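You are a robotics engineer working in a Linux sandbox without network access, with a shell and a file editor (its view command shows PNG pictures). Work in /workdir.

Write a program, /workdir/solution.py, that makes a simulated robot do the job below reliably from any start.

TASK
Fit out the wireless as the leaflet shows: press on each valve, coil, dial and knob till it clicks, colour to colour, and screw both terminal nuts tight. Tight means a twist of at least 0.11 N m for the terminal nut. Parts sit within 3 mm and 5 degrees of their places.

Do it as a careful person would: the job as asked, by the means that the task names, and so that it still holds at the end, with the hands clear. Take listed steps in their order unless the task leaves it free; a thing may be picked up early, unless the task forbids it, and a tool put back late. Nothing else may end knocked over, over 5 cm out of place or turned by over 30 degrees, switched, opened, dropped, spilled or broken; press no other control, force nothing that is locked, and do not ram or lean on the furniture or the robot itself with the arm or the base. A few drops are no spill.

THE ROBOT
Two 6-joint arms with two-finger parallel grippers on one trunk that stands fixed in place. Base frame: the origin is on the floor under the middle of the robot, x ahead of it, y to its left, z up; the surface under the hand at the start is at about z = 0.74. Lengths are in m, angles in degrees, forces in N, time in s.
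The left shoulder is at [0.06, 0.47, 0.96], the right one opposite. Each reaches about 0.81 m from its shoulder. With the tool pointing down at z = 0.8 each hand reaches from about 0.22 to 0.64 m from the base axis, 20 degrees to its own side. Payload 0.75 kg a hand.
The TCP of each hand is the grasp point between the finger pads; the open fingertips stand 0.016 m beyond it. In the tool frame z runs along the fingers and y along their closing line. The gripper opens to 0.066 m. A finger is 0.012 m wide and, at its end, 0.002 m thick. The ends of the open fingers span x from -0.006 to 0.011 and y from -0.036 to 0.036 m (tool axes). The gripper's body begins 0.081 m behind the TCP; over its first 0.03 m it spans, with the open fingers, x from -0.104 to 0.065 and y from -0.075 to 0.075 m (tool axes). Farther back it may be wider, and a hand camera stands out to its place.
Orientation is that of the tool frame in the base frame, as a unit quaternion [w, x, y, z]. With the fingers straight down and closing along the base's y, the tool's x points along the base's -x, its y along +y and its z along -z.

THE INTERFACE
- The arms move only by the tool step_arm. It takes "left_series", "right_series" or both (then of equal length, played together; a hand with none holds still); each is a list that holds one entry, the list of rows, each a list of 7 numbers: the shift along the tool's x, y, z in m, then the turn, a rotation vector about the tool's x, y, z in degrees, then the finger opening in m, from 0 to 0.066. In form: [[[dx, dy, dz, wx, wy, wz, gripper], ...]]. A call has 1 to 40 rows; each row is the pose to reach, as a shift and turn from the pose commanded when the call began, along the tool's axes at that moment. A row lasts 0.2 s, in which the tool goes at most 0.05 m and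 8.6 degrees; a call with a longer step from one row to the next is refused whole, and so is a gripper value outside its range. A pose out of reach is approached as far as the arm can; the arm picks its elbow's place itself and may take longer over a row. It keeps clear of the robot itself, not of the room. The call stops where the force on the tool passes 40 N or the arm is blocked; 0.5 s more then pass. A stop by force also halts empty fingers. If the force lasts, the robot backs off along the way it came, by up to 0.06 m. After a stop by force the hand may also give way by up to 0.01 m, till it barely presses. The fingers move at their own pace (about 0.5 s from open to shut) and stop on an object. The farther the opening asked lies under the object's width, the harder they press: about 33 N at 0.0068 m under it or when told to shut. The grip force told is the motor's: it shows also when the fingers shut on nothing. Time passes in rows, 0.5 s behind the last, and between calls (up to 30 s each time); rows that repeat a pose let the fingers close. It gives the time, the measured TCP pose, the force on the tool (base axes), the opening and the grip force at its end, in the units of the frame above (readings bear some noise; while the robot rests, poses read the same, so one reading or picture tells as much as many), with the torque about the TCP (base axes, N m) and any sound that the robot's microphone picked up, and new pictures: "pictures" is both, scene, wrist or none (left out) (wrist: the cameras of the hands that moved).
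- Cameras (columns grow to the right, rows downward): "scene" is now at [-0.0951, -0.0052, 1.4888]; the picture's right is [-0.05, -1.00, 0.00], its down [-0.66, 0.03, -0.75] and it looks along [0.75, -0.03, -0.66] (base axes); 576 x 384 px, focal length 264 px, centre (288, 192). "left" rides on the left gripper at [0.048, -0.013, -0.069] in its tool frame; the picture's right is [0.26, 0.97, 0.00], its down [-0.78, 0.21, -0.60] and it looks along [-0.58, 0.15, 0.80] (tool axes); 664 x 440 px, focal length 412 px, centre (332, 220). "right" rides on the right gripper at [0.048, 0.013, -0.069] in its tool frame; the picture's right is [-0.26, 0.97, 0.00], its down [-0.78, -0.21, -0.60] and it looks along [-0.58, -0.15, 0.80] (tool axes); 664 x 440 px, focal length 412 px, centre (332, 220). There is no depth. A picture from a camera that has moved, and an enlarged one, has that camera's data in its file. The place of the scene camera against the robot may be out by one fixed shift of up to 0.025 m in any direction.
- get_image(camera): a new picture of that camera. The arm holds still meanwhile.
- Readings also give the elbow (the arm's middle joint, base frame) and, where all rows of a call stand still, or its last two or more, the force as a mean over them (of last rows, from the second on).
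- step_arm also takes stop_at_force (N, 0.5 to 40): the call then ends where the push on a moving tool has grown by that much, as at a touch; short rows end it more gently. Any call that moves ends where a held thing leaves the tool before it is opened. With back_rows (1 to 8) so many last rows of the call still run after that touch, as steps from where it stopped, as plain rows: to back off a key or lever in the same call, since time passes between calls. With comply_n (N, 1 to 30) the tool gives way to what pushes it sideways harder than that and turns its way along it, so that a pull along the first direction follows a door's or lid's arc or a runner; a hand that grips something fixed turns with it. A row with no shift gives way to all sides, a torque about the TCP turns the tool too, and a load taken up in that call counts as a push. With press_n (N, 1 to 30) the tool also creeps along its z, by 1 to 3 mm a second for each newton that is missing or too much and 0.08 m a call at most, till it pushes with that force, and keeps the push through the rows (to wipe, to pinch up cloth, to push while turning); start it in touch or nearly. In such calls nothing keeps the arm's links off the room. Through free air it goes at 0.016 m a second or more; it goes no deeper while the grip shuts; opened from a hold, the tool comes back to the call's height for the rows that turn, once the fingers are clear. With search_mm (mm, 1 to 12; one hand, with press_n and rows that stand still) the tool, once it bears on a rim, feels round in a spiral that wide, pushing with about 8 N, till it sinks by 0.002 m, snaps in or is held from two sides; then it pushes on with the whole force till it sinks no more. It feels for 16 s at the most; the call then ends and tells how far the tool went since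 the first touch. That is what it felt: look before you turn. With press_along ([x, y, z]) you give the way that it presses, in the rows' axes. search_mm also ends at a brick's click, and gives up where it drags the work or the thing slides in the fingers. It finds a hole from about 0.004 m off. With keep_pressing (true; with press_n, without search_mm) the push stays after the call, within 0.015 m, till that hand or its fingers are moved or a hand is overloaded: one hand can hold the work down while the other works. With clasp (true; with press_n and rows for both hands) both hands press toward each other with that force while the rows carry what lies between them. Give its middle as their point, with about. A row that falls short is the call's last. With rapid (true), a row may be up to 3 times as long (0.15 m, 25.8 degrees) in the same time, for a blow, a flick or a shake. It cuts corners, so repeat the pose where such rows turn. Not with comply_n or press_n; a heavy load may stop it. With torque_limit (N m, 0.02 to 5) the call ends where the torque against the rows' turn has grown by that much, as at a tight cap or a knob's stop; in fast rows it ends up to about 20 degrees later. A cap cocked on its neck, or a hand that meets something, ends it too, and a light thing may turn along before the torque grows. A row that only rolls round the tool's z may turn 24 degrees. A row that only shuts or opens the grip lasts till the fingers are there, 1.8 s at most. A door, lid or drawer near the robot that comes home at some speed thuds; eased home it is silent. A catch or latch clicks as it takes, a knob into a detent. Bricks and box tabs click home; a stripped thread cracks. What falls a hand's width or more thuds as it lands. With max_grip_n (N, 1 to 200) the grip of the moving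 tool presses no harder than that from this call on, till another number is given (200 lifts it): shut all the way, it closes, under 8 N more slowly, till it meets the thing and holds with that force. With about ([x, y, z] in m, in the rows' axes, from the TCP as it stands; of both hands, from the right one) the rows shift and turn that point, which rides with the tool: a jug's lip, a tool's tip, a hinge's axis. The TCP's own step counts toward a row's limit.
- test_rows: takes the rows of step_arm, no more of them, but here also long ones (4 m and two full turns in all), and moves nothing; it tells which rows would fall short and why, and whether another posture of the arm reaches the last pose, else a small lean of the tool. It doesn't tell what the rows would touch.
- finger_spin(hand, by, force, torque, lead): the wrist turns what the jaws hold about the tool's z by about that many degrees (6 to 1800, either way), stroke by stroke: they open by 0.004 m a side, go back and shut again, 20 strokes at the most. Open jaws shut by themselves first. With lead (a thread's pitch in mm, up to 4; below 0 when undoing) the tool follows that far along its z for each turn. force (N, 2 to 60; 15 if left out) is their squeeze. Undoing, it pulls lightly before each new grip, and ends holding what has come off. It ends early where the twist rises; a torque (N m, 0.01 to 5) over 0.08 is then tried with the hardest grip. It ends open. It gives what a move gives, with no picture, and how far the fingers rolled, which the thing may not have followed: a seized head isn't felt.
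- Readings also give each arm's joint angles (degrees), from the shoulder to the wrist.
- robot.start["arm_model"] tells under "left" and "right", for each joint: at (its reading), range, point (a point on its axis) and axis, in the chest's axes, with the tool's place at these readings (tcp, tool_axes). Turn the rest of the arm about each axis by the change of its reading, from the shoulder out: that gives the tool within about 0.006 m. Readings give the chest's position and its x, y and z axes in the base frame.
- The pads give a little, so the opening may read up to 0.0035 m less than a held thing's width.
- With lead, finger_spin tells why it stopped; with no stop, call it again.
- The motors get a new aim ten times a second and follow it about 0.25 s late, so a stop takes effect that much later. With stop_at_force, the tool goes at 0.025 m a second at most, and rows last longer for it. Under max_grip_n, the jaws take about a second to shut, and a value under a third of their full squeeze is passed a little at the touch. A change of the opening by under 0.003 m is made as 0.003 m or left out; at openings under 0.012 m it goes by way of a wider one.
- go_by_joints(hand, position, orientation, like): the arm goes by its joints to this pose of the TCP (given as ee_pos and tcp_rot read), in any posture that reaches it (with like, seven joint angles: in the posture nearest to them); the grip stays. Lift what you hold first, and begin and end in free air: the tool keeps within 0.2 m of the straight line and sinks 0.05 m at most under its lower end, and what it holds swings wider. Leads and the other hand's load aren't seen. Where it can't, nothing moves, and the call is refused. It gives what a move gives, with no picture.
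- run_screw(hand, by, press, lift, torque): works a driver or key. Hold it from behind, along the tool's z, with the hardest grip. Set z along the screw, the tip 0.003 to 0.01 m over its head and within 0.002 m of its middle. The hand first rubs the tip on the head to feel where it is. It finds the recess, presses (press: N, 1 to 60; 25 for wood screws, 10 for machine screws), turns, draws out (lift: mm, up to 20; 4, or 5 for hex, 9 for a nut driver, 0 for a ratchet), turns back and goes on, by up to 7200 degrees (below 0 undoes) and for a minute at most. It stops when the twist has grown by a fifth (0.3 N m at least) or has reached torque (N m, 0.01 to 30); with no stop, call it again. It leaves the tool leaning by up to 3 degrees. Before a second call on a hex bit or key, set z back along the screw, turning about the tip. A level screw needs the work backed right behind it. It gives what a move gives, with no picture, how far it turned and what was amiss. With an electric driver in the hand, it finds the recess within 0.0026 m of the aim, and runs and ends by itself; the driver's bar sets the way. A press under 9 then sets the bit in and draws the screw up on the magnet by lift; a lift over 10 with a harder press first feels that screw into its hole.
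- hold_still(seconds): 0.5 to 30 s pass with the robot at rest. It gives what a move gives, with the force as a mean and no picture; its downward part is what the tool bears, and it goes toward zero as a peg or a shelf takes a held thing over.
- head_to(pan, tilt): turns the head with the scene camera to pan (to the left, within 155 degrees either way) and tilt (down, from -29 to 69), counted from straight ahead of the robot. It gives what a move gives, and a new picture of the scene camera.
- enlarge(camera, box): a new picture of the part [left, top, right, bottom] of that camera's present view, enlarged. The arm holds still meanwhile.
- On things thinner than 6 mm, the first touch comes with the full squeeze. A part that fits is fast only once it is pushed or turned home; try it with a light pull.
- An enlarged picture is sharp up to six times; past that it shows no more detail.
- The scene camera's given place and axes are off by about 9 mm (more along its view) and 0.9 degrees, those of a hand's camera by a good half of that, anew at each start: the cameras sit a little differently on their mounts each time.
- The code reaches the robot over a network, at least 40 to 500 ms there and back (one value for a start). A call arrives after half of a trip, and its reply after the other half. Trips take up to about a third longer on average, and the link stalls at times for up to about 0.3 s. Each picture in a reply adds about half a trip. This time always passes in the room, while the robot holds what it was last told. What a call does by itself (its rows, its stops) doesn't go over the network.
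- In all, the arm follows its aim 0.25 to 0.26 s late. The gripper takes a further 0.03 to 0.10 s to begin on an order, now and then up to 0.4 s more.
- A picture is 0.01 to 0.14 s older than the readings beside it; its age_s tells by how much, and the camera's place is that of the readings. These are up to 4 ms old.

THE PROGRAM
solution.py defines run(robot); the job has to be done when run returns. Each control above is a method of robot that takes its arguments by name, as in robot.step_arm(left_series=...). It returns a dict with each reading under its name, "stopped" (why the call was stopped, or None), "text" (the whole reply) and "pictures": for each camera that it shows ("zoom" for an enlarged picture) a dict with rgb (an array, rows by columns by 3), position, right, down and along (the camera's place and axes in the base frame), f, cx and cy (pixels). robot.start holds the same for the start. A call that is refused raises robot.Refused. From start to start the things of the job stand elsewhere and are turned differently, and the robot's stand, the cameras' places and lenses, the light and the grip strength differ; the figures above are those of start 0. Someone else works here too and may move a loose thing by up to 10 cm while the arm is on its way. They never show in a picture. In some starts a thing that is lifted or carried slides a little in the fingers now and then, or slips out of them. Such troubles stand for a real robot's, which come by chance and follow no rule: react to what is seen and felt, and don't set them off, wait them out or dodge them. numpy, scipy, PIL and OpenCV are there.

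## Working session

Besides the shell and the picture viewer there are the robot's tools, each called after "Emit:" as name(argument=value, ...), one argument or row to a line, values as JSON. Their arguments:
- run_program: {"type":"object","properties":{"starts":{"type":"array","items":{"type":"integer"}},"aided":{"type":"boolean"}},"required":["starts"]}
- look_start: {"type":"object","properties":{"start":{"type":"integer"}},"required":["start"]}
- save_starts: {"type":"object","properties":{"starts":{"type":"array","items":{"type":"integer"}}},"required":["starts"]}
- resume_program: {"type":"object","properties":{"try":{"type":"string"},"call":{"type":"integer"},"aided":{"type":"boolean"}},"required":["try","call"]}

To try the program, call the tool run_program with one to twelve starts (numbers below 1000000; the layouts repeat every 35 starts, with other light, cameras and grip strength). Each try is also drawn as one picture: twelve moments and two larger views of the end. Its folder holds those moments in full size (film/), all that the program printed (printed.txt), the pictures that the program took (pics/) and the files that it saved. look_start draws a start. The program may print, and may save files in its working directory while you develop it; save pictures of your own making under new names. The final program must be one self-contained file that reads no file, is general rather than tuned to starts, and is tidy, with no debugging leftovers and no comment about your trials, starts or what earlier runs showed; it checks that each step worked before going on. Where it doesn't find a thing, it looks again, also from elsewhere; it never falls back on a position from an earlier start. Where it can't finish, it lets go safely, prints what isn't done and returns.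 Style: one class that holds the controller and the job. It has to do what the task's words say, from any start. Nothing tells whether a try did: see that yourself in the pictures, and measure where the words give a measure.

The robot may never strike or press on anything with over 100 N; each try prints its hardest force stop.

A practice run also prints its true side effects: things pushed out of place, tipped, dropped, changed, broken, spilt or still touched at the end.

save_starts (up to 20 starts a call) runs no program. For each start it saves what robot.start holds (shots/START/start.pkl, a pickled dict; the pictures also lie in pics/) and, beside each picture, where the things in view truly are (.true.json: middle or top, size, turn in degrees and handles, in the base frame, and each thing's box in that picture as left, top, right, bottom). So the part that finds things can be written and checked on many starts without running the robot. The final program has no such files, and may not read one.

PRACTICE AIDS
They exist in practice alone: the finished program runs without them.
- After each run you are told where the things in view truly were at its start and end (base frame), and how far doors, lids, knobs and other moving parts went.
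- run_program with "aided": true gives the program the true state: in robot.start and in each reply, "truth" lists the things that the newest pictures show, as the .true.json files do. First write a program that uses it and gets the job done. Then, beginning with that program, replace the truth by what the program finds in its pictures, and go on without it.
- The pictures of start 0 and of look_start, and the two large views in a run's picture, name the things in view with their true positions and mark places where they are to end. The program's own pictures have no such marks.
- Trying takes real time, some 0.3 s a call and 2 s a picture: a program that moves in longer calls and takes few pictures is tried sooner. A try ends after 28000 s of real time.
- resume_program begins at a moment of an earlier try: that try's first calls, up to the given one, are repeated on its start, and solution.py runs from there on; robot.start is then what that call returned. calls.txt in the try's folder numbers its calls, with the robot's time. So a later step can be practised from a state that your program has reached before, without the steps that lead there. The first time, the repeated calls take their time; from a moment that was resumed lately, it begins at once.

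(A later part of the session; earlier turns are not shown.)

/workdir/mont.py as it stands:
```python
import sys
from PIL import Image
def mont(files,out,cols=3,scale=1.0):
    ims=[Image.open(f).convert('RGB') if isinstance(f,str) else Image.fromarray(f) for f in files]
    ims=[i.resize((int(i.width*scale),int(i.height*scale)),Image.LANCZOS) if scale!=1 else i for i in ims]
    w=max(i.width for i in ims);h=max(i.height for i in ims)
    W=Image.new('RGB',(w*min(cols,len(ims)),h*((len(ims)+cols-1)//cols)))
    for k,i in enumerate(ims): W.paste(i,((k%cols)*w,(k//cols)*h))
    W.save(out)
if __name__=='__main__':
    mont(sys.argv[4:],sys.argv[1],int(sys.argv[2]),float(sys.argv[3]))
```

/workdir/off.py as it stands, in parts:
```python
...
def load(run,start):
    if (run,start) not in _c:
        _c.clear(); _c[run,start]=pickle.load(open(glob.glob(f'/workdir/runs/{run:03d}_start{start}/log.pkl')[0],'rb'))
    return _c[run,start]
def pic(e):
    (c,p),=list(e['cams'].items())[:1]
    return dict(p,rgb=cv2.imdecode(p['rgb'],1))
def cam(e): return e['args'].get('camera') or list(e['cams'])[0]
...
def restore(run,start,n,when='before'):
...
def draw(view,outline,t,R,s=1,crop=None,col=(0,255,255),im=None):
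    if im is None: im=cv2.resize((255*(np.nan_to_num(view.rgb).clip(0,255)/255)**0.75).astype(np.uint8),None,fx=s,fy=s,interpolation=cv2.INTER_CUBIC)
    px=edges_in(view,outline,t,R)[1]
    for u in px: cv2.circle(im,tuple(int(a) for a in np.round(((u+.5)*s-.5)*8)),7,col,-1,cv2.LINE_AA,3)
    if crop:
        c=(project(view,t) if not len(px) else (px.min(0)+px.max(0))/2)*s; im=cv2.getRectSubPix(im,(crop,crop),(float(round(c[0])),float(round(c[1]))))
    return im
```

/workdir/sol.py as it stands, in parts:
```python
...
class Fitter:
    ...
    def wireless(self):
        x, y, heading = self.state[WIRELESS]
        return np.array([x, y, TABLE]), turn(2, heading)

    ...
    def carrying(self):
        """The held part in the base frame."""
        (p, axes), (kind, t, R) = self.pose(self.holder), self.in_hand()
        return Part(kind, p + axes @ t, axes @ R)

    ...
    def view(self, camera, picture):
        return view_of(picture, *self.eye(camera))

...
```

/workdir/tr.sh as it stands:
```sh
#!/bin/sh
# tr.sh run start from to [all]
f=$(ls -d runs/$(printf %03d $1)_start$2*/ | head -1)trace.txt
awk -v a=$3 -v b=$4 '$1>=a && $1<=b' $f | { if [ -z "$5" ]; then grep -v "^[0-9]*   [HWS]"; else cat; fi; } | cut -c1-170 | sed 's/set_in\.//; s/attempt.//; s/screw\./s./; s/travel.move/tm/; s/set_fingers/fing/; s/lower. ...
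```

Emit:
run_program(
  starts=[33,14,25,29,1,12,10,21,13,16],
  aided=true,
)

```text
start 33: the program ran to its end; ended at 259 s after 135 calls; force stops 0; side effects: none; picture: runs/030_start33/film.png
truly, at the start (base frame, m): valve wireless middle [0.592, -0.042, 0.776], turned -73.0 degrees; red valve middle [0.586, -0.417, 0.784], turned -128.0 degrees; yellow valve middle [0.627, -0.312, 0.784], turned -83.0 degrees; green valve middle [0.542, -0.283, 0.784], turned -96.0 degrees; blue valve middle [0.718, -0.299, 0.784], turned -89.0 degrees; orange coil middle [0.672, 0.226, 0.777], turned -73.0 degrees; purple coil middle [0.673, 0.33, 0.77], turned -112.0 degrees; large brown dial middle [0.533, 0.238, 0.752], turned -101.0 degrees; large brown dial middle [0.454, 0.332, 0.752], turned -64.0 degrees; small cream knob middle [0.447, -0.29, 0.749], turned -110.0 degrees; small cream knob middle [0.567, -0.339, 0.749], turned -88.0 degrees; small cream knob middle [0.436, -0.384, 0.749], turned -99.0 degrees; small cream knob middle [0.398, 0.16, 0.749], turned -82.0 degrees; terminal nut middle [0.352, 0.219, 0.748], turned -78.0 degrees; terminal nut middle [0.338, 0.304, 0.748], turned -57.0 degrees
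truly, at the end (base frame, m): valve wireless middle [0.592, -0.042, 0.776], turned -73.0 degrees; red valve middle [0.586, -0.417, 0.784], turned -128.0 degrees; yellow valve middle [0.627, -0.312, 0.784], turned -83.0 degrees; green valve middle [0.542, -0.283, 0.784], turned -96.0 degrees; blue valve middle [0.718, -0.299, 0.784], turned -89.0 degrees; orange coil middle [0.672, 0.226, 0.777], turned -73.0 degrees; purple coil middle [0.673, 0.33, 0.77], turned -112.0 degrees; large brown dial middle [0.533, 0.238, 0.752], turned -101.0 degrees; large brown dial middle [0.454, 0.332, 0.752], turned -64.0 degrees; small cream knob middle [0.447, -0.29, 0.749], turned -110.0 degrees; small cream knob middle [0.567, -0.339, 0.749], turned -88.0 degrees; small cream knob middle [0.436, -0.384, 0.749], turned -99.0 degrees; small cream knob middle [0.398, 0.16, 0.749], turned -82.0 degrees; terminal nut middle [0.352, 0.219, 0.748], turned -78.0 degrees; terminal nut middle [0.338, 0.304, 0.748], turned -57.0 degrees
36 MISHAP RuntimeError the terminal nut cannot be looked at from close by
Mishap: the terminal nut cannot be looked at from close by.
45 MISHAP RuntimeError the terminal nut cannot be looked at from close by
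Mishap: the terminal nut cannot be looked at from close by.
54 MISHAP RuntimeError the terminal nut cannot be looked at from close by
Mishap: the terminal nut cannot be looked at from close by.
63 MISHAP RuntimeError the terminal nut cannot be looked at from close by
Mishap: the terminal nut cannot be looked at from close by.
72 MISHAP RuntimeError the terminal nut cannot be looked at from close by
Mishap: the terminal nut cannot be looked at from close by.
81 MISHAP RuntimeError the terminal nut cannot be looked at from close by
Mishap: the terminal nut cannot be looked at from close by.
90 MISHAP RuntimeError the terminal nut cannot be looked at from close by
Mishap: the terminal nut cannot be looked at from close by.
99 MISHAP RuntimeError the terminal nut cannot be looked at from close by
Mishap: the terminal nut cannot be looked at from close by.
108 MISHAP RuntimeError the terminal nut cannot be looked at from close by
Mishap: the terminal nut cannot be looked at from close by.
117 MISHAP RuntimeError the terminal nut cannot be looked at from close by
Mishap: the terminal nut cannot be looked at from close by.
126 MISHAP RuntimeError the terminal nut cannot be looked at from close by
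Mishap: the terminal nut cannot be looked at from close by.
135 MISHAP RuntimeError the terminal nut cannot be looked at from close by
Mishap: the terminal nut cannot be looked at from close by.
Not done: a terminal nut is not fitted; a terminal nut is not fitted; a knob is not fitted; a knob is not fitted; a knob is not fitted; a knob is not fitted; a dial is not fitted; a dial is not fitted; a purple coil is not fitted; a orange coil is not fitted; a red valve is not fitted; a yellow valve is not fitted; a green valve is not fitted; a blue valve is not fitted.
135 END fitted 0 tight 0 t 258.8

start 14: the program ran to its end; ended at 1342 s after 756 calls; force stops 0; side effects: none; picture: runs/030_start14/film.png
truly, at the start (base frame, m): valve wireless middle [0.592, -0.044, 0.776], turned -81.0 degrees; red valve middle [0.589, -0.336, 0.784], turned -88.0 degrees; yellow valve middle [0.687, -0.311, 0.784], turned -74.0 degrees; green valve middle [0.61, -0.278, 0.784], turned -87.0 degrees; blue valve middle [0.64, -0.397, 0.784], turned -74.0 degrees; orange coil middle [0.689, 0.226, 0.777], turned -62.0 degrees; purple coil middle [0.645, 0.364, 0.77], turned -122.0 degrees; large brown dial middle [0.562, 0.221, 0.752], turned -69.0 degrees; large brown dial middle [0.551, 0.318, 0.752], turned -110.0 degrees; small cream knob middle [0.552, -0.274, 0.749], turned -107.0 degrees; small cream knob middle [0.579, -0.39, 0.749], turned -57.0 degrees; small cream knob middle [0.476, -0.347, 0.749], turned -109.0 degrees; small cream knob middle [0.486, 0.242, 0.749], turned -96.0 degrees; terminal nut middle [0.349, 0.211, 0.748], turned -54.0 degrees; terminal nut middle [0.505, 0.394, 0.748], turned -84.0 degrees
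truly, at the end (base frame, m): valve wireless middle [0.592, -0.044, 0.776], turned -81.0 degrees; red valve middle [0.648, 0.0, 0.84], turned -65.0 degrees; yellow valve middle [0.657, -0.057, 0.84], turned -74.0 degrees; green valve middle [0.666, -0.114, 0.84], turned -67.0 degrees; blue valve middle [0.675, -0.171, 0.84], turned -36.0 degrees; orange coil middle [0.63, 0.112, 0.833], turned -82.0 degrees; purple coil middle [0.638, 0.061, 0.826], turned -84.0 degrees; large brown dial middle [0.537, -0.007, 0.809], turned -87.0 degrees; large brown dial middle [0.524, 0.075, 0.809], turned -135.0 degrees; small cream knob middle [0.605, -0.065, 0.806], turned -122.0 degrees; small cream knob middle [0.623, -0.18, 0.806], turned -58.0 degrees; small cream knob middle [0.614, -0.122, 0.806], turned -104.0 degrees; small cream knob middle [0.596, -0.008, 0.806], turned -110.0 degrees; terminal nut middle [0.553, -0.187, 0.808], turned -96.0 degrees; terminal nut middle [0.542, -0.112, 0.808], turned -166.0 degrees
The wireless is fitted out.
756 END fitted 14 tight 2 t 1342.3

start 25: the program ran to its end; ended at 1535 s after 805 calls; force stops 0; side effects: none; picture: runs/030_start25/film.png
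truly, at the start (base frame, m): valve wireless middle [0.594, -0.016, 0.776], turned -101.0 degrees; red valve middle [0.57, -0.393, 0.784], turned -101.0 degrees; yellow valve middle [0.655, -0.266, 0.784], turned -94.0 degrees; green valve middle [0.579, -0.279, 0.784], turned -89.0 degrees; blue valve middle [0.672, -0.364, 0.784], turned -107.0 degrees; orange coil middle [0.625, 0.217, 0.777], turned -98.0 degrees; purple coil middle [0.683, 0.27, 0.77], turned -55.0 degrees; large brown dial middle [0.525, 0.228, 0.752], turned -93.0 degrees; large brown dial middle [0.556, 0.304, 0.752], turned -80.0 degrees; small cream knob middle [0.377, -0.185, 0.749], turned -95.0 degrees; small cream knob middle [0.499, -0.302, 0.749], turned -82.0 degrees; small cream knob middle [0.449, -0.336, 0.749], turned -82.0 degrees; small cream knob middle [0.337, 0.145, 0.749], turned -91.0 degrees; terminal nut middle [0.369, 0.286, 0.748], turned -65.0 degrees; terminal nut middle [0.456, 0.355, 0.748], turned -55.0 degrees
truly, at the end (base frame, m): valve wireless middle [0.593, -0.017, 0.776], turned -101.0 degrees; red valve middle [0.66, 0.006, 0.84], turned -70.0 degrees; yellow valve middle [0.649, -0.051, 0.84], turned -76.0 degrees; green valve middle [0.639, -0.108, 0.84], turned -77.0 degrees; blue valve middle [0.628, -0.165, 0.84], turned -88.0 degrees; orange coil middle [0.681, 0.117, 0.833], turned -101.0 degrees; purple coil middle [0.672, 0.065, 0.826], turned -100.0 degrees; large brown dial middle [0.554, 0.036, 0.809], turned -106.0 degrees; large brown dial middle [0.569, 0.117, 0.809], turned -97.0 degrees; small cream knob middle [0.588, -0.099, 0.806], turned -102.0 degrees; small cream knob middle [0.577, -0.156, 0.806], turned -73.0 degrees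; small cream knob middle [0.598, -0.042, 0.806], turned -65.0 degrees; small cream knob middle [0.609, 0.015, 0.806], turned -62.0 degrees; terminal nut middle [0.509, -0.139, 0.808], turned -125.0 degrees; terminal nut middle [0.523, -0.065, 0.808], turned -95.0 degrees
445 MISHAP RuntimeError the dial is not where it was
Mishap: the dial is not where it was.
The wireless is fitted out.
805 END fitted 14 tight 2 t 1534.7

start 29: the program ran to its end; ended at 733 s after 380 calls; force stops 0; side effects: none; picture: runs/030_start29/film.png
truly, at the start (base frame, m): valve wireless middle [0.548, -0.011, 0.776], turned -100.0 degrees; red valve middle [0.588, -0.418, 0.784], turned -63.0 degrees; yellow valve middle [0.634, -0.296, 0.784], turned -97.0 degrees; green valve middle [0.571, -0.294, 0.784], turned -104.0 degrees; blue valve middle [0.764, -0.378, 0.784], turned -102.0 degrees; orange coil middle [0.687, 0.234, 0.777], turned -120.0 degrees; purple coil middle [0.705, 0.298, 0.77], turned -61.0 degrees; large brown dial middle [0.528, 0.252, 0.752], turned -92.0 degrees; large brown dial middle [0.54, 0.329, 0.752], turned -84.0 degrees; small cream knob middle [0.506, -0.252, 0.749], turned -62.0 degrees; small cream knob middle [0.484, -0.334, 0.749], turned -101.0 degrees; small cream knob middle [0.461, -0.394, 0.749], turned -72.0 degrees; small cream knob middle [0.362, 0.11, 0.749], turned -108.0 degrees; terminal nut middle [0.38, 0.206, 0.748], turned -100.0 degrees; terminal nut middle [0.47, 0.322, 0.748], turned -120.0 degrees
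truly, at the end (base frame, m): valve wireless middle [0.548, -0.011, 0.776], turned -100.0 degrees; red valve middle [0.588, -0.418, 0.784], turned -63.0 degrees; yellow valve middle [0.634, -0.296, 0.784], turned -97.0 degrees; green valve middle [0.571, -0.294, 0.784], turned -104.0 degrees; orange coil middle [0.687, 0.234, 0.777], turned -120.0 degrees; purple coil middle [0.705, 0.298, 0.77], turned -61.0 degrees; large brown dial middle [0.528, 0.252, 0.752], turned -92.0 degrees; large brown dial middle [0.54, 0.329, 0.752], turned -84.0 degrees; small cream knob middle [0.506, -0.252, 0.749], turned -62.0 degrees; small cream knob middle [0.484, -0.334, 0.749], turned -101.0 degrees; small cream knob middle [0.461, -0.394, 0.749], turned -72.0 degrees; small cream knob middle [0.564, 0.022, 0.806], turned -95.0 degrees; terminal nut middle [0.478, -0.059, 0.808], turned -114.0 degrees; terminal nut middle [0.504, -0.131, 0.809], turned 12.0 degrees; leaflet middle [0.844, 0.008, 0.873], turned -93.0 degrees
216 MISHAP RuntimeError the terminal nut is not in the fingers
Mishap: the terminal nut is not in the fingers.
235 MISHAP RuntimeError the terminal nut is not in the fingers
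Mishap: the terminal nut is not in the fingers.
254 MISHAP RuntimeError the terminal nut is not in the fingers
Mishap: the terminal nut is not in the fingers.
275 MISHAP RuntimeError the terminal nut is not in the fingers
Mishap: the terminal nut is not in the fingers.
294 MISHAP RuntimeError the terminal nut is not in the fingers
Mishap: the terminal nut is not in the fingers.
317 MISHAP RuntimeError the terminal nut is not in the fingers
Mishap: the terminal nut is not in the fingers.
335 MISHAP RuntimeError the knob is no longer where it was
Mishap: the knob is no longer where it was.
Not done: a knob is not fitted; a knob is not fitted; a knob is not fitted; a dial is not fitted; a dial is not fitted; a purple coil is not fitted; a orange coil is not fitted; a red valve is not fitted; a yellow valve is not fitted; a green valve is not fitted; a blue valve is not fitted; a terminal nut is not tight.
380 END fitted 3 tight 1 t 732.5

start 1: the program ran to its end; ended at 1148 s after 742 calls; force stops 0; side effects: none; picture: runs/030_start1/film.png
truly, at the start (base frame, m): valve wireless middle [0.598, -0.036, 0.776], turned -106.0 degrees; red valve middle [0.597, -0.34, 0.784], turned -91.0 degrees; yellow valve middle [0.707, -0.282, 0.784], turned -97.0 degrees; green valve middle [0.561, -0.282, 0.784], turned -82.0 degrees; blue valve middle [0.673, -0.376, 0.784], turned -70.0 degrees; orange coil middle [0.677, 0.222, 0.777], turned -114.0 degrees; purple coil middle [0.628, 0.284, 0.77], turned -109.0 degrees; large brown dial middle [0.554, 0.212, 0.752], turned -93.0 degrees; large brown dial middle [0.499, 0.342, 0.752], turned -93.0 degrees; small cream knob middle [0.369, -0.211, 0.749], turned -99.0 degrees; small cream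 knob middle [0.414, -0.273, 0.749], turned -82.0 degrees; small cream knob middle [0.429, -0.328, 0.749], turned -79.0 degrees; small cream knob middle [0.338, 0.189, 0.749], turned -98.0 degrees; terminal nut middle [0.379, 0.144, 0.748], turned -103.0 degrees; terminal nut middle [0.375, 0.245, 0.748], turned -78.0 degrees
truly, at the end (base frame, m): valve wireless middle [0.596, -0.037, 0.776], turned -106.0 degrees; red valve middle [0.665, -0.02, 0.84], turned -99.0 degrees; yellow valve middle [0.65, -0.076, 0.84], turned -61.0 degrees; green valve middle [0.634, -0.132, 0.84], turned -72.0 degrees; blue valve middle [0.618, -0.188, 0.84], turned -52.0 degrees; orange coil middle [0.695, 0.088, 0.833], turned -106.0 degrees; purple coil middle [0.681, 0.038, 0.826], turned -109.0 degrees; large brown dial middle [0.562, 0.019, 0.809], turned -108.0 degrees; large brown dial middle [0.584, 0.099, 0.809], turned -108.0 degrees; small cream knob middle [0.568, -0.174, 0.806], turned -119.0 degrees; small cream knob middle [0.584, -0.118, 0.806], turned -78.0 degrees; small cream knob middle [0.599, -0.062, 0.806], turned -73.0 degrees; small cream knob middle [0.615, -0.006, 0.806], turned -71.0 degrees; terminal nut middle [0.502, -0.151, 0.808], turned -133.0 degrees; terminal nut middle [0.522, -0.079, 0.808], turned -78.0 degrees
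305 MISHAP Refused row 2 steps farther than a row can; nothing moved
Mishap: row 2 steps farther than a row can; nothing moved.
The wireless is fitted out.
741 END fitted 14 tight 2 t 1147.7

start 12: the program ran to its end; ended at 1446 s after 784 calls; force stops 0; side effects: none; picture: runs/030_start12/film.png
truly, at the start (base frame, m): valve wireless middle [0.599, -0.036, 0.776], turned -104.0 degrees; red valve middle [0.586, -0.417, 0.784], turned -71.0 degrees; yellow valve middle [0.651, -0.318, 0.784], turned -90.0 degrees; green valve middle [0.545, -0.319, 0.784], turned -71.0 degrees; blue valve middle [0.758, -0.283, 0.784], turned -90.0 degrees; orange coil middle [0.663, 0.204, 0.777], turned -111.0 degrees; purple coil middle [0.638, 0.364, 0.77], turned -66.0 degrees; large brown dial middle [0.54, 0.239, 0.752], turned -113.0 degrees; large brown dial middle [0.672, 0.293, 0.752], turned -90.0 degrees; small cream knob middle [0.468, -0.281, 0.749], turned -105.0 degrees; small cream knob middle [0.483, -0.345, 0.749], turned -111.0 degrees; small cream knob middle [0.386, -0.255, 0.749], turned -118.0 degrees; small cream knob middle [0.472, 0.226, 0.749], turned -90.0 degrees; terminal nut middle [0.36, 0.196, 0.748], turned -114.0 degrees; terminal nut middle [0.375, 0.248, 0.748], turned -54.0 degrees
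truly, at the end (base frame, m): valve wireless middle [0.598, -0.037, 0.776], turned -104.0 degrees; red valve middle [0.667, -0.018, 0.84], turned -39.0 degrees; yellow valve middle [0.653, -0.074, 0.84], turned -120.0 degrees; green valve middle [0.639, -0.131, 0.84], turned -58.0 degrees; blue valve middle [0.626, -0.187, 0.84], turned -77.0 degrees; orange coil middle [0.693, 0.092, 0.833], turned -105.0 degrees; purple coil middle [0.681, 0.041, 0.826], turned -106.0 degrees; large brown dial middle [0.562, 0.018, 0.809], turned -129.0 degrees; large brown dial middle [0.582, 0.098, 0.809], turned -91.0 degrees; small cream knob middle [0.589, -0.119, 0.806], turned -96.0 degrees; small cream knob middle [0.603, -0.062, 0.806], turned -89.0 degrees; small cream knob middle [0.575, -0.175, 0.806], turned -121.0 degrees; small cream knob middle [0.616, -0.006, 0.806], turned -103.0 degrees; terminal nut middle [0.508, -0.155, 0.808], turned -127.0 degrees; terminal nut middle [0.526, -0.082, 0.808], turned -56.0 degrees
55 MISHAP RuntimeError the terminal nut and its place are not both to be seen
Mishap: the terminal nut and its place are not both to be seen.
219 MISHAP RuntimeError the terminal nut is no longer where it was
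Mishap: the terminal nut is no longer where it was.
The wireless is fitted out.
784 END fitted 14 tight 2 t 1446.0

start 10: the program ran to its end; ended at 1112 s after 704 calls; force stops 0; side effects: none; picture: runs/030_start10/film.png
truly, at the start (base frame, m): valve wireless middle [0.593, -0.027, 0.776], turned -86.0 degrees; red valve middle [0.554, -0.4, 0.784], turned -103.0 degrees; yellow valve middle [0.675, -0.288, 0.784], turned -107.0 degrees; green valve middle [0.585, -0.273, 0.784], turned -67.0 degrees; blue valve middle [0.623, -0.354, 0.784], turned -113.0 degrees; orange coil middle [0.654, 0.221, 0.777], turned -83.0 degrees; purple coil middle [0.721, 0.328, 0.77], turned -85.0 degrees; large brown dial middle [0.535, 0.239, 0.752], turned -75.0 degrees; large brown dial middle [0.47, 0.341, 0.752], turned -116.0 degrees; small cream knob middle [0.434, -0.194, 0.749], turned -104.0 degrees; small cream knob middle [0.499, -0.263, 0.749], turned -80.0 degrees; small cream knob middle [0.484, -0.439, 0.749], turned -89.0 degrees; small cream knob middle [0.465, 0.26, 0.749], turned -56.0 degrees; terminal nut middle [0.386, 0.185, 0.748], turned -65.0 degrees; terminal nut middle [0.568, 0.385, 0.748], turned -101.0 degrees
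truly, at the end (base frame, m): valve wireless middle [0.592, -0.028, 0.776], turned -86.0 degrees; red valve middle [0.651, 0.011, 0.84], turned -73.0 degrees; yellow valve middle [0.655, -0.047, 0.84], turned -39.0 degrees; green valve middle [0.659, -0.105, 0.84], turned -47.0 degrees; blue valve middle [0.663, -0.163, 0.84], turned -87.0 degrees; orange coil middle [0.643, 0.124, 0.833], turned -85.0 degrees; purple coil middle [0.647, 0.072, 0.826], turned -88.0 degrees; large brown dial middle [0.541, 0.014, 0.809], turned -93.0 degrees; large brown dial middle [0.535, 0.096, 0.809], turned -137.0 degrees; small cream knob middle [0.607, -0.108, 0.806], turned -118.0 degrees; small cream knob middle [0.603, -0.05, 0.806], turned -89.0 degrees; small cream knob middle [0.611, -0.166, 0.806], turned -66.0 degrees; small cream knob middle [0.599, 0.007, 0.806], turned -68.0 degrees; terminal nut middle [0.541, -0.167, 0.808], turned -120.0 degrees; terminal nut middle [0.536, -0.092, 0.808], turned -147.0 degrees
The wireless is fitted out.
704 END fitted 14 tight 2 t 1112.3

start 21: the program ran to its end; ended at 1077 s after 709 calls; force stops 0; side effects: none; picture: runs/030_start21/film.png
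truly, at the start (base frame, m): valve wireless middle [0.574, -0.043, 0.776], turned -79.0 degrees; red valve middle [0.565, -0.364, 0.784], turned -98.0 degrees; yellow valve middle [0.665, -0.312, 0.784], turned -58.0 degrees; green valve middle [0.602, -0.304, 0.784], turned -84.0 degrees; blue valve middle [0.676, -0.388, 0.784], turned -110.0 degrees; orange coil middle [0.654, 0.238, 0.777], turned -77.0 degrees; purple coil middle [0.665, 0.301, 0.77], turned -68.0 degrees; large brown dial middle [0.558, 0.23, 0.752], turned -88.0 degrees; large brown dial middle [0.591, 0.373, 0.752], turned -120.0 degrees; small cream knob middle [0.402, -0.156, 0.749], turned -63.0 degrees; small cream knob middle [0.456, -0.283, 0.749], turned -89.0 degrees; small cream knob middle [0.551, -0.449, 0.749], turned -61.0 degrees; small cream knob middle [0.352, 0.196, 0.749], turned -98.0 degrees; terminal nut middle [0.425, 0.287, 0.748], turned -125.0 degrees; terminal nut middle [0.407, 0.34, 0.748], turned -126.0 degrees
truly, at the end (base frame, m): valve wireless middle [0.573, -0.044, 0.776], turned -79.0 degrees; red valve middle [0.627, 0.002, 0.84], turned -70.0 degrees; yellow valve middle [0.638, -0.055, 0.84], turned -7.0 degrees; green valve middle [0.649, -0.112, 0.84], turned -60.0 degrees; blue valve middle [0.66, -0.169, 0.84], turned -72.0 degrees; orange coil middle [0.606, 0.113, 0.833], turned -79.0 degrees; purple coil middle [0.616, 0.062, 0.826], turned -82.0 degrees; large brown dial middle [0.517, -0.009, 0.809], turned -108.0 degrees; large brown dial middle [0.502, 0.072, 0.809], turned -150.0 degrees; small cream knob middle [0.609, -0.179, 0.806], turned -77.0 degrees; small cream knob middle [0.598, -0.122, 0.806], turned -91.0 degrees;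 small cream knob middle [0.587, -0.065, 0.806], turned -38.0 degrees; small cream knob middle [0.576, -0.008, 0.806], turned -98.0 degrees; terminal nut middle [0.54, -0.188, 0.808], turned 179.0 degrees; terminal nut middle [0.526, -0.115, 0.808], turned 180.0 degrees
The wireless is fitted out.
709 END fitted 14 tight 2 t 1077.0

start 13: the program ran to its end; ended at 602 s after 387 calls; force stops 0; side effects: none; picture: runs/030_start13/film.png
truly, at the start (base frame, m): valve wireless middle [0.588, -0.033, 0.776], turned -101.0 degrees; red valve middle [0.555, -0.374, 0.784], turned -78.0 degrees; yellow valve middle [0.74, -0.283, 0.784], turned -89.0 degrees; green valve middle [0.585, -0.271, 0.784], turned -64.0 degrees; blue valve middle [0.669, -0.268, 0.784], turned -103.0 degrees; orange coil middle [0.691, 0.241, 0.777], turned -60.0 degrees; purple coil middle [0.675, 0.338, 0.77], turned -73.0 degrees; large brown dial middle [0.568, 0.235, 0.752], turned -79.0 degrees; large brown dial middle [0.464, 0.301, 0.752], turned -117.0 degrees; small cream knob middle [0.5, -0.279, 0.749], turned -78.0 degrees; small cream knob middle [0.389, -0.309, 0.749], turned -71.0 degrees; small cream knob middle [0.36, -0.392, 0.749], turned -69.0 degrees; small cream knob middle [0.451, 0.217, 0.749], turned -118.0 degrees; terminal nut middle [0.331, 0.221, 0.748], turned -85.0 degrees; terminal nut middle [0.356, 0.302, 0.748], turned -118.0 degrees
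truly, at the end (base frame, m): valve wireless middle [0.584, -0.035, 0.776], turned -100.0 degrees; red valve middle [0.555, -0.374, 0.784], turned -78.0 degrees; yellow valve middle [0.74, -0.283, 0.784], turned -89.0 degrees; green valve middle [0.585, -0.271, 0.784], turned -64.0 degrees; blue valve middle [0.669, -0.268, 0.784], turned -103.0 degrees; orange coil middle [0.691, 0.241, 0.777], turned -60.0 degrees; purple coil middle [0.675, 0.338, 0.77], turned -73.0 degrees; large brown dial middle [0.568, 0.235, 0.752], turned -79.0 degrees; large brown dial middle [0.464, 0.301, 0.752], turned -117.0 degrees; small cream knob middle [0.59, -0.06, 0.806], turned -68.0 degrees; small cream knob middle [0.579, -0.117, 0.806], turned -69.0 degrees; small cream knob middle [0.36, -0.392, 0.749], turned -69.0 degrees; small cream knob middle [0.601, -0.003, 0.806], turned -114.0 degrees; terminal nut middle [0.514, -0.083, 0.808], turned -67.0 degrees; terminal nut middle [0.356, 0.302, 0.748], turned -118.0 degrees
171 MISHAP RuntimeError the terminal nut cannot be looked at from close by
Mishap: the terminal nut cannot be looked at from close by.
180 MISHAP RuntimeError the terminal nut cannot be looked at from close by
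Mishap: the terminal nut cannot be looked at from close by.
189 MISHAP RuntimeError the terminal nut cannot be looked at from close by
Mishap: the terminal nut cannot be looked at from close by.
198 MISHAP RuntimeError the terminal nut cannot be looked at from close by
Mishap: the terminal nut cannot be looked at from close by.
207 MISHAP RuntimeError the terminal nut cannot be looked at from close by
Mishap: the terminal nut cannot be looked at from close by.
216 MISHAP RuntimeError the terminal nut cannot be looked at from close by
Mishap: the terminal nut cannot be looked at from close by.
342 MISHAP RuntimeError the knob cannot be looked at from close by
Mishap: the knob cannot be looked at from close by.
351 MISHAP RuntimeError the knob cannot be looked at from close by
Mishap: the knob cannot be looked at from close by.
360 MISHAP RuntimeError the knob cannot be looked at from close by
Mishap: the knob cannot be looked at from close by.
369 MISHAP RuntimeError the knob cannot be looked at from close by
Mishap: the knob cannot be looked at from close by.
378 MISHAP RuntimeError the knob cannot be looked at from close by
Mishap: the knob cannot be looked at from close by.
387 MISHAP RuntimeError the knob cannot be looked at from close by
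Mishap: the knob cannot be looked at from close by.
Not done: a terminal nut is not fitted; a knob is not fitted; a dial is not fitted; a dial is not fitted; a purple coil is not fitted; a orange coil is not fitted; a red valve is not fitted; a yellow valve is not fitted; a green valve is not fitted; a blue valve is not fitted.
387 END fitted 4 tight 1 t 602.4

start 16: the program ran to its end; ended at 733 s after 420 calls; force stops 0; side effects: none; picture: runs/030_start16/film.png
truly, at the start (base frame, m): valve wireless middle [0.564, -0.006, 0.776], turned -84.0 degrees; red valve middle [0.576, -0.348, 0.784], turned -67.0 degrees; yellow valve middle [0.642, -0.265, 0.784], turned -83.0 degrees; green valve middle [0.572, -0.262, 0.784], turned -107.0 degrees; blue valve middle [0.682, -0.417, 0.784], turned -76.0 degrees; orange coil middle [0.69, 0.241, 0.777], turned -70.0 degrees; purple coil middle [0.645, 0.304, 0.77], turned -105.0 degrees; large brown dial middle [0.559, 0.251, 0.752], turned -96.0 degrees; large brown dial middle [0.569, 0.336, 0.752], turned -92.0 degrees; small cream knob middle [0.479, -0.267, 0.749], turned -70.0 degrees; small cream knob middle [0.348, -0.304, 0.749], turned -128.0 degrees; small cream knob middle [0.468, -0.335, 0.749], turned -65.0 degrees; small cream knob middle [0.476, 0.214, 0.749], turned -89.0 degrees; terminal nut middle [0.4, 0.245, 0.748], turned -110.0 degrees; terminal nut middle [0.45, 0.276, 0.748], turned -113.0 degrees
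truly, at the end (base frame, m): valve wireless middle [0.564, -0.006, 0.776], turned -84.0 degrees; red valve middle [0.576, -0.348, 0.784], turned -67.0 degrees; yellow valve middle [0.642, -0.265, 0.784], turned -83.0 degrees; green valve middle [0.572, -0.262, 0.784], turned -107.0 degrees; blue valve middle [0.682, -0.417, 0.784], turned -76.0 degrees; orange coil middle [0.69, 0.241, 0.777], turned -70.0 degrees; purple coil middle [0.645, 0.304, 0.77], turned -105.0 degrees; large brown dial middle [0.559, 0.251, 0.752], turned -96.0 degrees; large brown dial middle [0.569, 0.336, 0.752], turned -92.0 degrees; small cream knob middle [0.582, -0.086, 0.806], turned -79.0 degrees; small cream knob middle [0.348, -0.304, 0.749], turned -128.0 degrees; small cream knob middle [0.576, -0.028, 0.806], turned -65.0 degrees; small cream knob middle [0.57, 0.03, 0.806], turned -97.0 degrees; terminal nut middle [0.51, -0.072, 0.808], turned -152.0 degrees; terminal nut middle [0.518, -0.147, 0.808], turned -174.0 degrees
296 MISHAP RuntimeError the knob is no longer where it was
Mishap: the knob is no longer where it was.
375 MISHAP RuntimeError the knob cannot be looked at from close by
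Mishap: the knob cannot be looked at from close by.
384 MISHAP RuntimeError the knob cannot be looked at from close by
Mishap: the knob cannot be looked at from close by.
393 MISHAP RuntimeError the knob cannot be looked at from close by
Mishap: the knob cannot be looked at from close by.
402 MISHAP RuntimeError the knob cannot be looked at from close by
Mishap: the knob cannot be looked at from close by.
411 MISHAP RuntimeError the knob cannot be looked at from close by
Mishap: the knob cannot be looked at from close by.
420 MISHAP RuntimeError the knob cannot be looked at from close by
Mishap: the knob cannot be looked at from close by.
Not done: a knob is not fitted; a dial is not fitted; a dial is not fitted; a purple coil is not fitted; a orange coil is not fitted; a red valve is not fitted; a yellow valve is not fitted; a green valve is not fitted; a blue valve is not fitted.
420 END fitted 5 tight 2 t 732.5
```

```bash
cd /workdir; ./tr.sh 30 29 170 236 all | cut -c1-120; ./tr.sh 30 1 300 306; ./tr.sh 30 12 42 56 all
```

```text
170 l ln 3 F [6. -9.6 -0.4] Tz 0.02 w 0.0244 off [0.8 -0.6 19.4] tilt 1.1 
171 l ln 4 F [7.1 -8.7 3.6] Tz -0.02 w 0.0243 off [0.2 -0.3 15.8] tilt 0.7 
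172 l ln 4 F [-11.8 17.7 9.1] Tz -0.01 w 0.0243 off [0.4 -0.8 15.5] tilt 0.5 
173 W left 0.72/84 [-0.3 0.3 -0.9] [0. 0.1 0.2]
173 H left 0.63/80 [-0.3 0.7 0.2] [0.5 -0.2 -0. ]
174 W right 0.74/353 [-0.2 0.5 -0.2] [0. 0. 0.2]
174 H right NONE
174 LOOK [-1.1 1.7 17. ] tilt 4.3 true [0.5 -0.5 15. ] tilt 6
174 SETIN terminal_nut sight False
175 l move 8 F [-6.7 10.6 2.2] Tz 0.03 w 0.0243 off [-2. 1.6 25.4] tilt 0.6 
176 l ln 3 F [-11.3 16.4 3.3] Tz 0.07 w 0.0243 off [-0.5 0.3 22.3] tilt 0.8 
177 W left 0.76/112 [0. -0.2 0.6] [-0. -0.1 -0.1]
177 H left 0.61/80 [-2.1 0.7 0.3] [0.2 0.5 0.1]
178 W right 0.73/363 [-0.1 -0.2 0.1] [-0.1 -0.1 -0.1]
178 H right NONE
178 LOOK [-1.3 -0. 21.7] tilt 1.3 true [0.5 -1.5 20. ] tilt 2
179 l ln 3 F [-12.3 13.9 2.4] Tz -0.01 w 0.0243 off [-0.1 0.2 19.2] tilt 1.5 
180 l feel 3 F [-7.4 11.3 14. ] Tz -0.01 w 0.0243 off [1.8 -3.2 16.5] tilt 2.2 
181 W left 0.76/113 [-0.5 -0.6 -1.4] [-0.2 0.2 0.3]
181 H left 0.59/80 [-2.6 0.4 0.2] [0.2 0.4 0. ]
182 W right 0.74/349 [0.1 0.5 0.2] [0.1 0.1 0.2]
182 H right NONE
182 LOOK [1.5 -2.4 17.3] tilt 3.6 true [3.5 -4.5 16. ] tilt 2
182 SETIN terminal_nut feel False
183 l move 9 F [1.3 -0.6 3.4] Tz 0.01 w 0.0243 off [2.6 1.4 36.1] tilt 0.3 
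184 l ln 5 F [-1.2 2.3 4.2] Tz -0.01 w 0.0243 off [2. 2.1 23.5] tilt 0.4 
185 W left 0.70/145 [-0.1 -0.5 1. ] [0.1 -0.1 -0.2]
185 H left 0.60/80 [-3.8 3.3 0.5] [-0.2 0.1 0. ]
186 W right 0.73/364 [0.1 -0.4 0.3] [-0. -0.1 -0.4]
186 H right NONE
186 LOOK [0.2 3.6 22.7] tilt 0.2 true [4.5 0.5 22. ] tilt 1
187 l ln 3 F [-10.9 14.5 3.3] Tz 0.09 w 0.0243 off [0.5 0.7 19.7] tilt 0.4 
188 l ln 2 F [-10.4 14.3 3.5] Tz 0.03 w 0.0243 off [1. -0.2 19.8] tilt 0.4 
189 l ln 3 F [4. -3.8 0.2] Tz 0.04 w 0.0243 off [-2.3 -1.3 18.3] tilt 0.5 
190 l ln 4 F [-10.8 11.7 5.5] Tz -0.03 w 0.0243 off [-2.3 -2.3 17.1] tilt 0.4 
191 l ln 2 F [-10.4 10.9 6.9] Tz -0.07 w 0.0243 off [-1.2 -2.8 17. ] tilt 0.2 
192 l ln 5 F [1.6 -2.2 6.3] Tz -0.08 w 0.0243 off [-0.2 -4.5 16.9] tilt 1.1 
193 W left 0.73/130 [-0. -0.6 -0.2] [0. -0. 0.2]
193 H left 0.60/80 [-1.3 1.2 0.4] [0.1 -0.1 0.1]
194 W right 0.73/345 [0.1 0.6 -0.2] [0.1 0.1 0.2]
194 H right 0.72/17 [-1.4 -2.6 2.3] [3.7 2.5 0.3]
194 LOOK [2.8 -6.6 17.5] tilt 1.4 true [3.5 -7.5 17. ] tilt 2
194 SETIN terminal_nut sight False
195 l move 8 F [-6.7 8.2 2.6] Tz -0.02 w 0.0243 off [3. 4.2 30.1] tilt 0.9 
196 l ln 6 F [-8.5 10.6 4.3] Tz -0.02 w 0.0243 off [-2.6 -1.3 22.8] tilt 0.8 
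197 W left 0.71/144 [0.1 0.1 -0.2] [-0.1 0.1 0.1]
197 H left 0.60/80 [-4.3 4.2 0.6] [0.1 0.1 -0. ]
198 W right 0.71/370 [-0.4 -0.3 0.1] [-0.1 -0.1 -0.3]
198 H right NONE
198 LOOK [-5.5 0.8 22.6] tilt 1.1 true [-1.5 -2.5 22. ] tilt 0
199 l ln 5 F [-9.8 8.4 4.4] Tz -0.04 w 0.0243 off [-0.4 1.5 18.4] tilt 0.9 
200 l ln 2 F [-9.9 10. 5.6] Tz -0.05 w 0.0243 off [-0.3 0.8 17.2] tilt 0.9 
201 l feel 3 F [-2.7 1.3 0.1] Tz -0.02 w 0.0243 off [4.7 -4.4 11.3] tilt 1.1 
201 STOP ['fit', 'set_in', 'feel'] stopped in row 3 (left hand): it sank and bears again, or is held from two sides; the
202 W left 0.73/117 [0.1 -0.8 0.4] [-0. -0. 0.]
202 H left 0.52/80 [-0.9 0.8 0.6] [-0. -0.1 0. ]
203 W right 0.74/329 [-0. 0.4 -0.1] [0.1 0.2 0.2]
203 H right NONE
203 LOOK [3.2 -2.7 11.6] tilt 1.2 true [8.5 -7.5 11. ] tilt 1
203 SETIN terminal_nut feel True
204 l let_go.ease 3 F [-3. 2.1 -3.1] Tz 0.03 w 0.0243 off [3.4 -4.2 14.1] tilt 1.5 
205 l let_go.fing 3 F [4.8 -2.7 -3.7] Tz -0.02 w 0.0343 off [4.7 -4.9 16. ] tilt 1.9 
205 FITTED terminal nut
206 r park_both.park.tm 14 F [0.8 0. -6.3] Tz 0.0 w 0.066 
207 l park_both.park.tm 20 F [9.3 -3. -0.3] Tz 0.05 w 0.0343 
208 l park_both.park.tm 2 F [2.3 -0.6 -5.4] Tz 0.02 w 0.0343 
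209 r s.tm 12 F [-12. -10.9 0.2] Tz 0.03 w 0.044 
210 W right 0.83/262 [-1.4 -1.5 2.4] [0.2 0.1 -0.5]
211 r s.move 8 F [2.1 2.4 7.2] Tz -0.04 w 0.0439 
212 r s.grip_nut.fing 3 F [2.8 3.5 3.6] Tz 0.02 w 0.0399 
213 r s.grip_nut.roll 6 F [-8.4 -8.5 2.1] Tz 0.04 w 0.0399 
214 r s.grip_nut.nudge 3 F [-8.4 -7.4 2.8] Tz 0.03 w 0.0399 
215 r s.grip_nut.ease 3 F [-6. -4.7 -0.4] Tz 0.04 w 0.0399 
216 r s.grip_nut.fing 3 F [2.9 2.5 0.6] Tz 0.03 w 0.0053 
216 MISHAP RuntimeError the terminal nut is not in the fingers
216 PREPARE again
217 r prepare.withdraw.fing 3 F [-6.8 -5.8 -2.1] Tz 0.05 w 0.0173 
218 r prepare.withdraw.move 11 F [3.4 2.9 -6.1] Tz 0.02 w 0.0173 
219 r prepare.withdraw.park.tm 20 F [10. 6.4 1. ] Tz 0.0 w 0.0173 
220 r prepare.withdraw.park.tm 12 F [9.1 2.5 0.8] Tz 0.01 w 0.0173 
221 W scene 0.79/562 [-0.6 0.3 0.1] [-0.1 0. -0.3]
224 l prepare.survey.survey_views.tm 9 F [-9.8 0. -1.4] Tz -0.01 w 0.0343 
226 l prepare.survey.survey_views.park.tm 9 F [8.5 -2.3 1.9] Tz -0.01 w 0.0343 
227 r prepare.survey.survey_views.tm 9 F [-9.8 -1.4 -2. ] Tz 0.01 w 0.0173 
229 r prepare.survey.survey_views.park.tm 9 F [8.5 -0.2 1.3] Tz 0.03 w 0.0173 
229 missing []
230 r s.tm 12 F [-11.3 -10.3 -0.1] Tz -0.05 w 0.0443 
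231 W right 0.81/249 [-1. -0.8 1. ] [0.1 0.5 -0.1]
232 r s.move 8 F [1.9 0.7 5. ] Tz 0.02 w 0.0443 
233 r s.grip_nut.fing 3 F [-3.8 -3.8 3.6] Tz -0.01 w 0.0403 
234 r s.grip_nut.roll 6 F [-1.3 -1.4 2. ] Tz 0.0 w 0.0403 
235 r s.grip_nut.fing 3 F [-3.4 -3.2 2.6] Tz -0.01 w 0.0053 
235 MISHAP RuntimeError the terminal nut is not in the fingers
235 PREPARE again
236 r prepare.withdraw.fing 3 F [-8.3 -7.6 0.8] Tz 0.02 w 0.0173 
300 l park_both.park.tm 20 F [9.3 -0.9 1.4] Tz -0.04 w 0.0343 
300 PLAN 3 knob right lean 42 cost 2 [429.7 -330.5 738.6] [599.6 -63.7 796.5]
301 r take.inspect.tm 7 F [2.1 -0.2 3.4] Tz -0.02 w 0.066 
303 r take.tm 7 F [2.1 1. 4.9] Tz 0.08 w 0.0411 
303 SHORT
304 r take.tm 4 F [1.7 0.9 3.8] Tz -0.06 w 0.0411 
304 SHORT
305 r take.tm 4 F [0.6 -1. 5.2] Tz -0.09 w 0.0411 
305 SHORT
305 MISHAP Refused row 2 steps farther than a row can; nothing moved
305 PREPARE again
306 r prepare.withdraw.move 12 F [0.7 0.4 -7. ] Tz -0.08 w 0.0411 
42 l take.close_on.fing 3 F [-5.1 1.7 5.1] Tz 0.12 w 0.0244 
43 l take.move 4 F [6.9 -1.1 -10.5] Tz -0.14 w 0.0244 
44 H left 0.58/80 [-1.8 2.5 0.9] [-0.6 0.7 -0.1]
45 l tm 18 F [-16. 20.5 1.3] Tz -0.04 w 0.0242 off [-4. 1.3 33.1] tilt 0.6 
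46 r watch.tm 16 F [-10.5 -2.7 0.9] Tz 0.18 w 0.066 
47 W left 0.68/169 [0.1 0.3 -0.4] [0. -0.4 0.1]
47 H left NONE
48 W right 0.75/265 [-1.7 -1.4 0.2] [-0.1 0.2 0.2]
48 H right NONE
49 W scene 0.72/198 [5.4 -0.9 -4.1] [0.4 -0.6 0.2]
49 H scene NONE
50 W left 0.69/167 [0.1 -0. -0.1] [-0.1 -0.1 0. ]
50 H left NONE
51 W right 0.77/269 [-0.4 -0. -0.5] [-0. 0.1 -0. ]
51 H right NONE
52 W scene 0.72/194 [1.7 -0.6 -1.5] [0.1 -0.2 0.1]
52 H scene NONE
53 W left 0.70/167 [0. 0.1 -0. ] [-0. -0. 0.]
53 H left NONE
54 W right 0.76/269 [-0.3 -0. -0.4] [-0. 0. -0.]
54 H right NONE
55 W scene 0.72/192 [0.8 -0.5 -0.8] [-0. -0.1 0.1]
55 H scene NONE
55 MISHAP RuntimeError the terminal nut and its place are not both to be seen
55 PREPARE again
56 l prepare.withdraw.move 10 F [-9.4 11.1 -0.3] Tz 0.03 w 0.0242 
```

```bash
cd /workdir && cat > sh.py <<'E'
"""sh.py run start n... : draw held + wireless outlines after call n"""
from off import *
import sys
run,s=int(sys.argv[1]),int(sys.argv[2]); ims=[]
L=load(run,s)
for n in map(int,sys.argv[3:]):
    e=L[n-1]; f=restore(run,s,n); g=restore(run,s,n+1); f.state=g.state; c=cam(e); v=f.view(c,pic(e))
    im=draw(v,wireless_outline,*f.wireless(),col=(255,0,255))
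    if f.holder: k=f.carrying(); im=draw(v,k.kind.outline,k.t,k.R,im=im)
    ims.append(cv2.resize(im,(664,440)))
while len(ims)%2: ims.append(ims[0]*0)
cv2.imwrite('v/a.png',cv2.cvtColor(np.vstack([np.hstack(ims[i:i+2]) for i in range(0,len(ims),2)]),cv2.COLOR_RGB2BGR))
E
python sh.py 30 29 185 186 202 203 210 231; ./tr.sh 30 29 140 169 all | grep "H \|LOOK\|PLAN\|SETIN"
```

```text
149 H left 0.65/80 [0.5 -0.1 -0.1] [-0.2 -0.6 -0. ]
152 H left 0.70/80 [-0.3 0.2 0.1] [-0.4 -0.2 -0. ]
153 H right 0.66/23 [-2.2 -2.2 1.4] [3.8 4.9 -0.3]
153 LOOK [-3.4 2.7 30.4] tilt 1.3 true [-3.5 1.5 29. ] tilt 2
156 H left 0.72/80 [0.3 -0.4 -0.2] [-0.5 -0.4 -0. ]
157 H right 0.63/20 [-1.4 -1. 0.5] [1.5 6.5 0.3]
157 LOOK [-0. -0.6 23.5] tilt 0.4 true [0.5 -0.5 23. ] tilt 1
161 H left 0.71/80 [-0.2 0.1 0. ] [-0.3 -0.2 -0. ]
162 H right NONE
162 LOOK [1.6 -2.6 17.8] tilt 1.1 true [1.5 -3.5 17. ] tilt 0
162 SETIN terminal_nut sight False
165 H left 0.73/80 [0.2 -0.2 -0.2] [-0.1 -0.2 -0. ]
166 H right 0.67/21 [-2.9 -4.3 2. ] [-0.7 4.8 0.2]
166 LOOK [-0.7 0.3 19.7] tilt 0.5 true [-0.5 0.5 19. ] tilt 1
```

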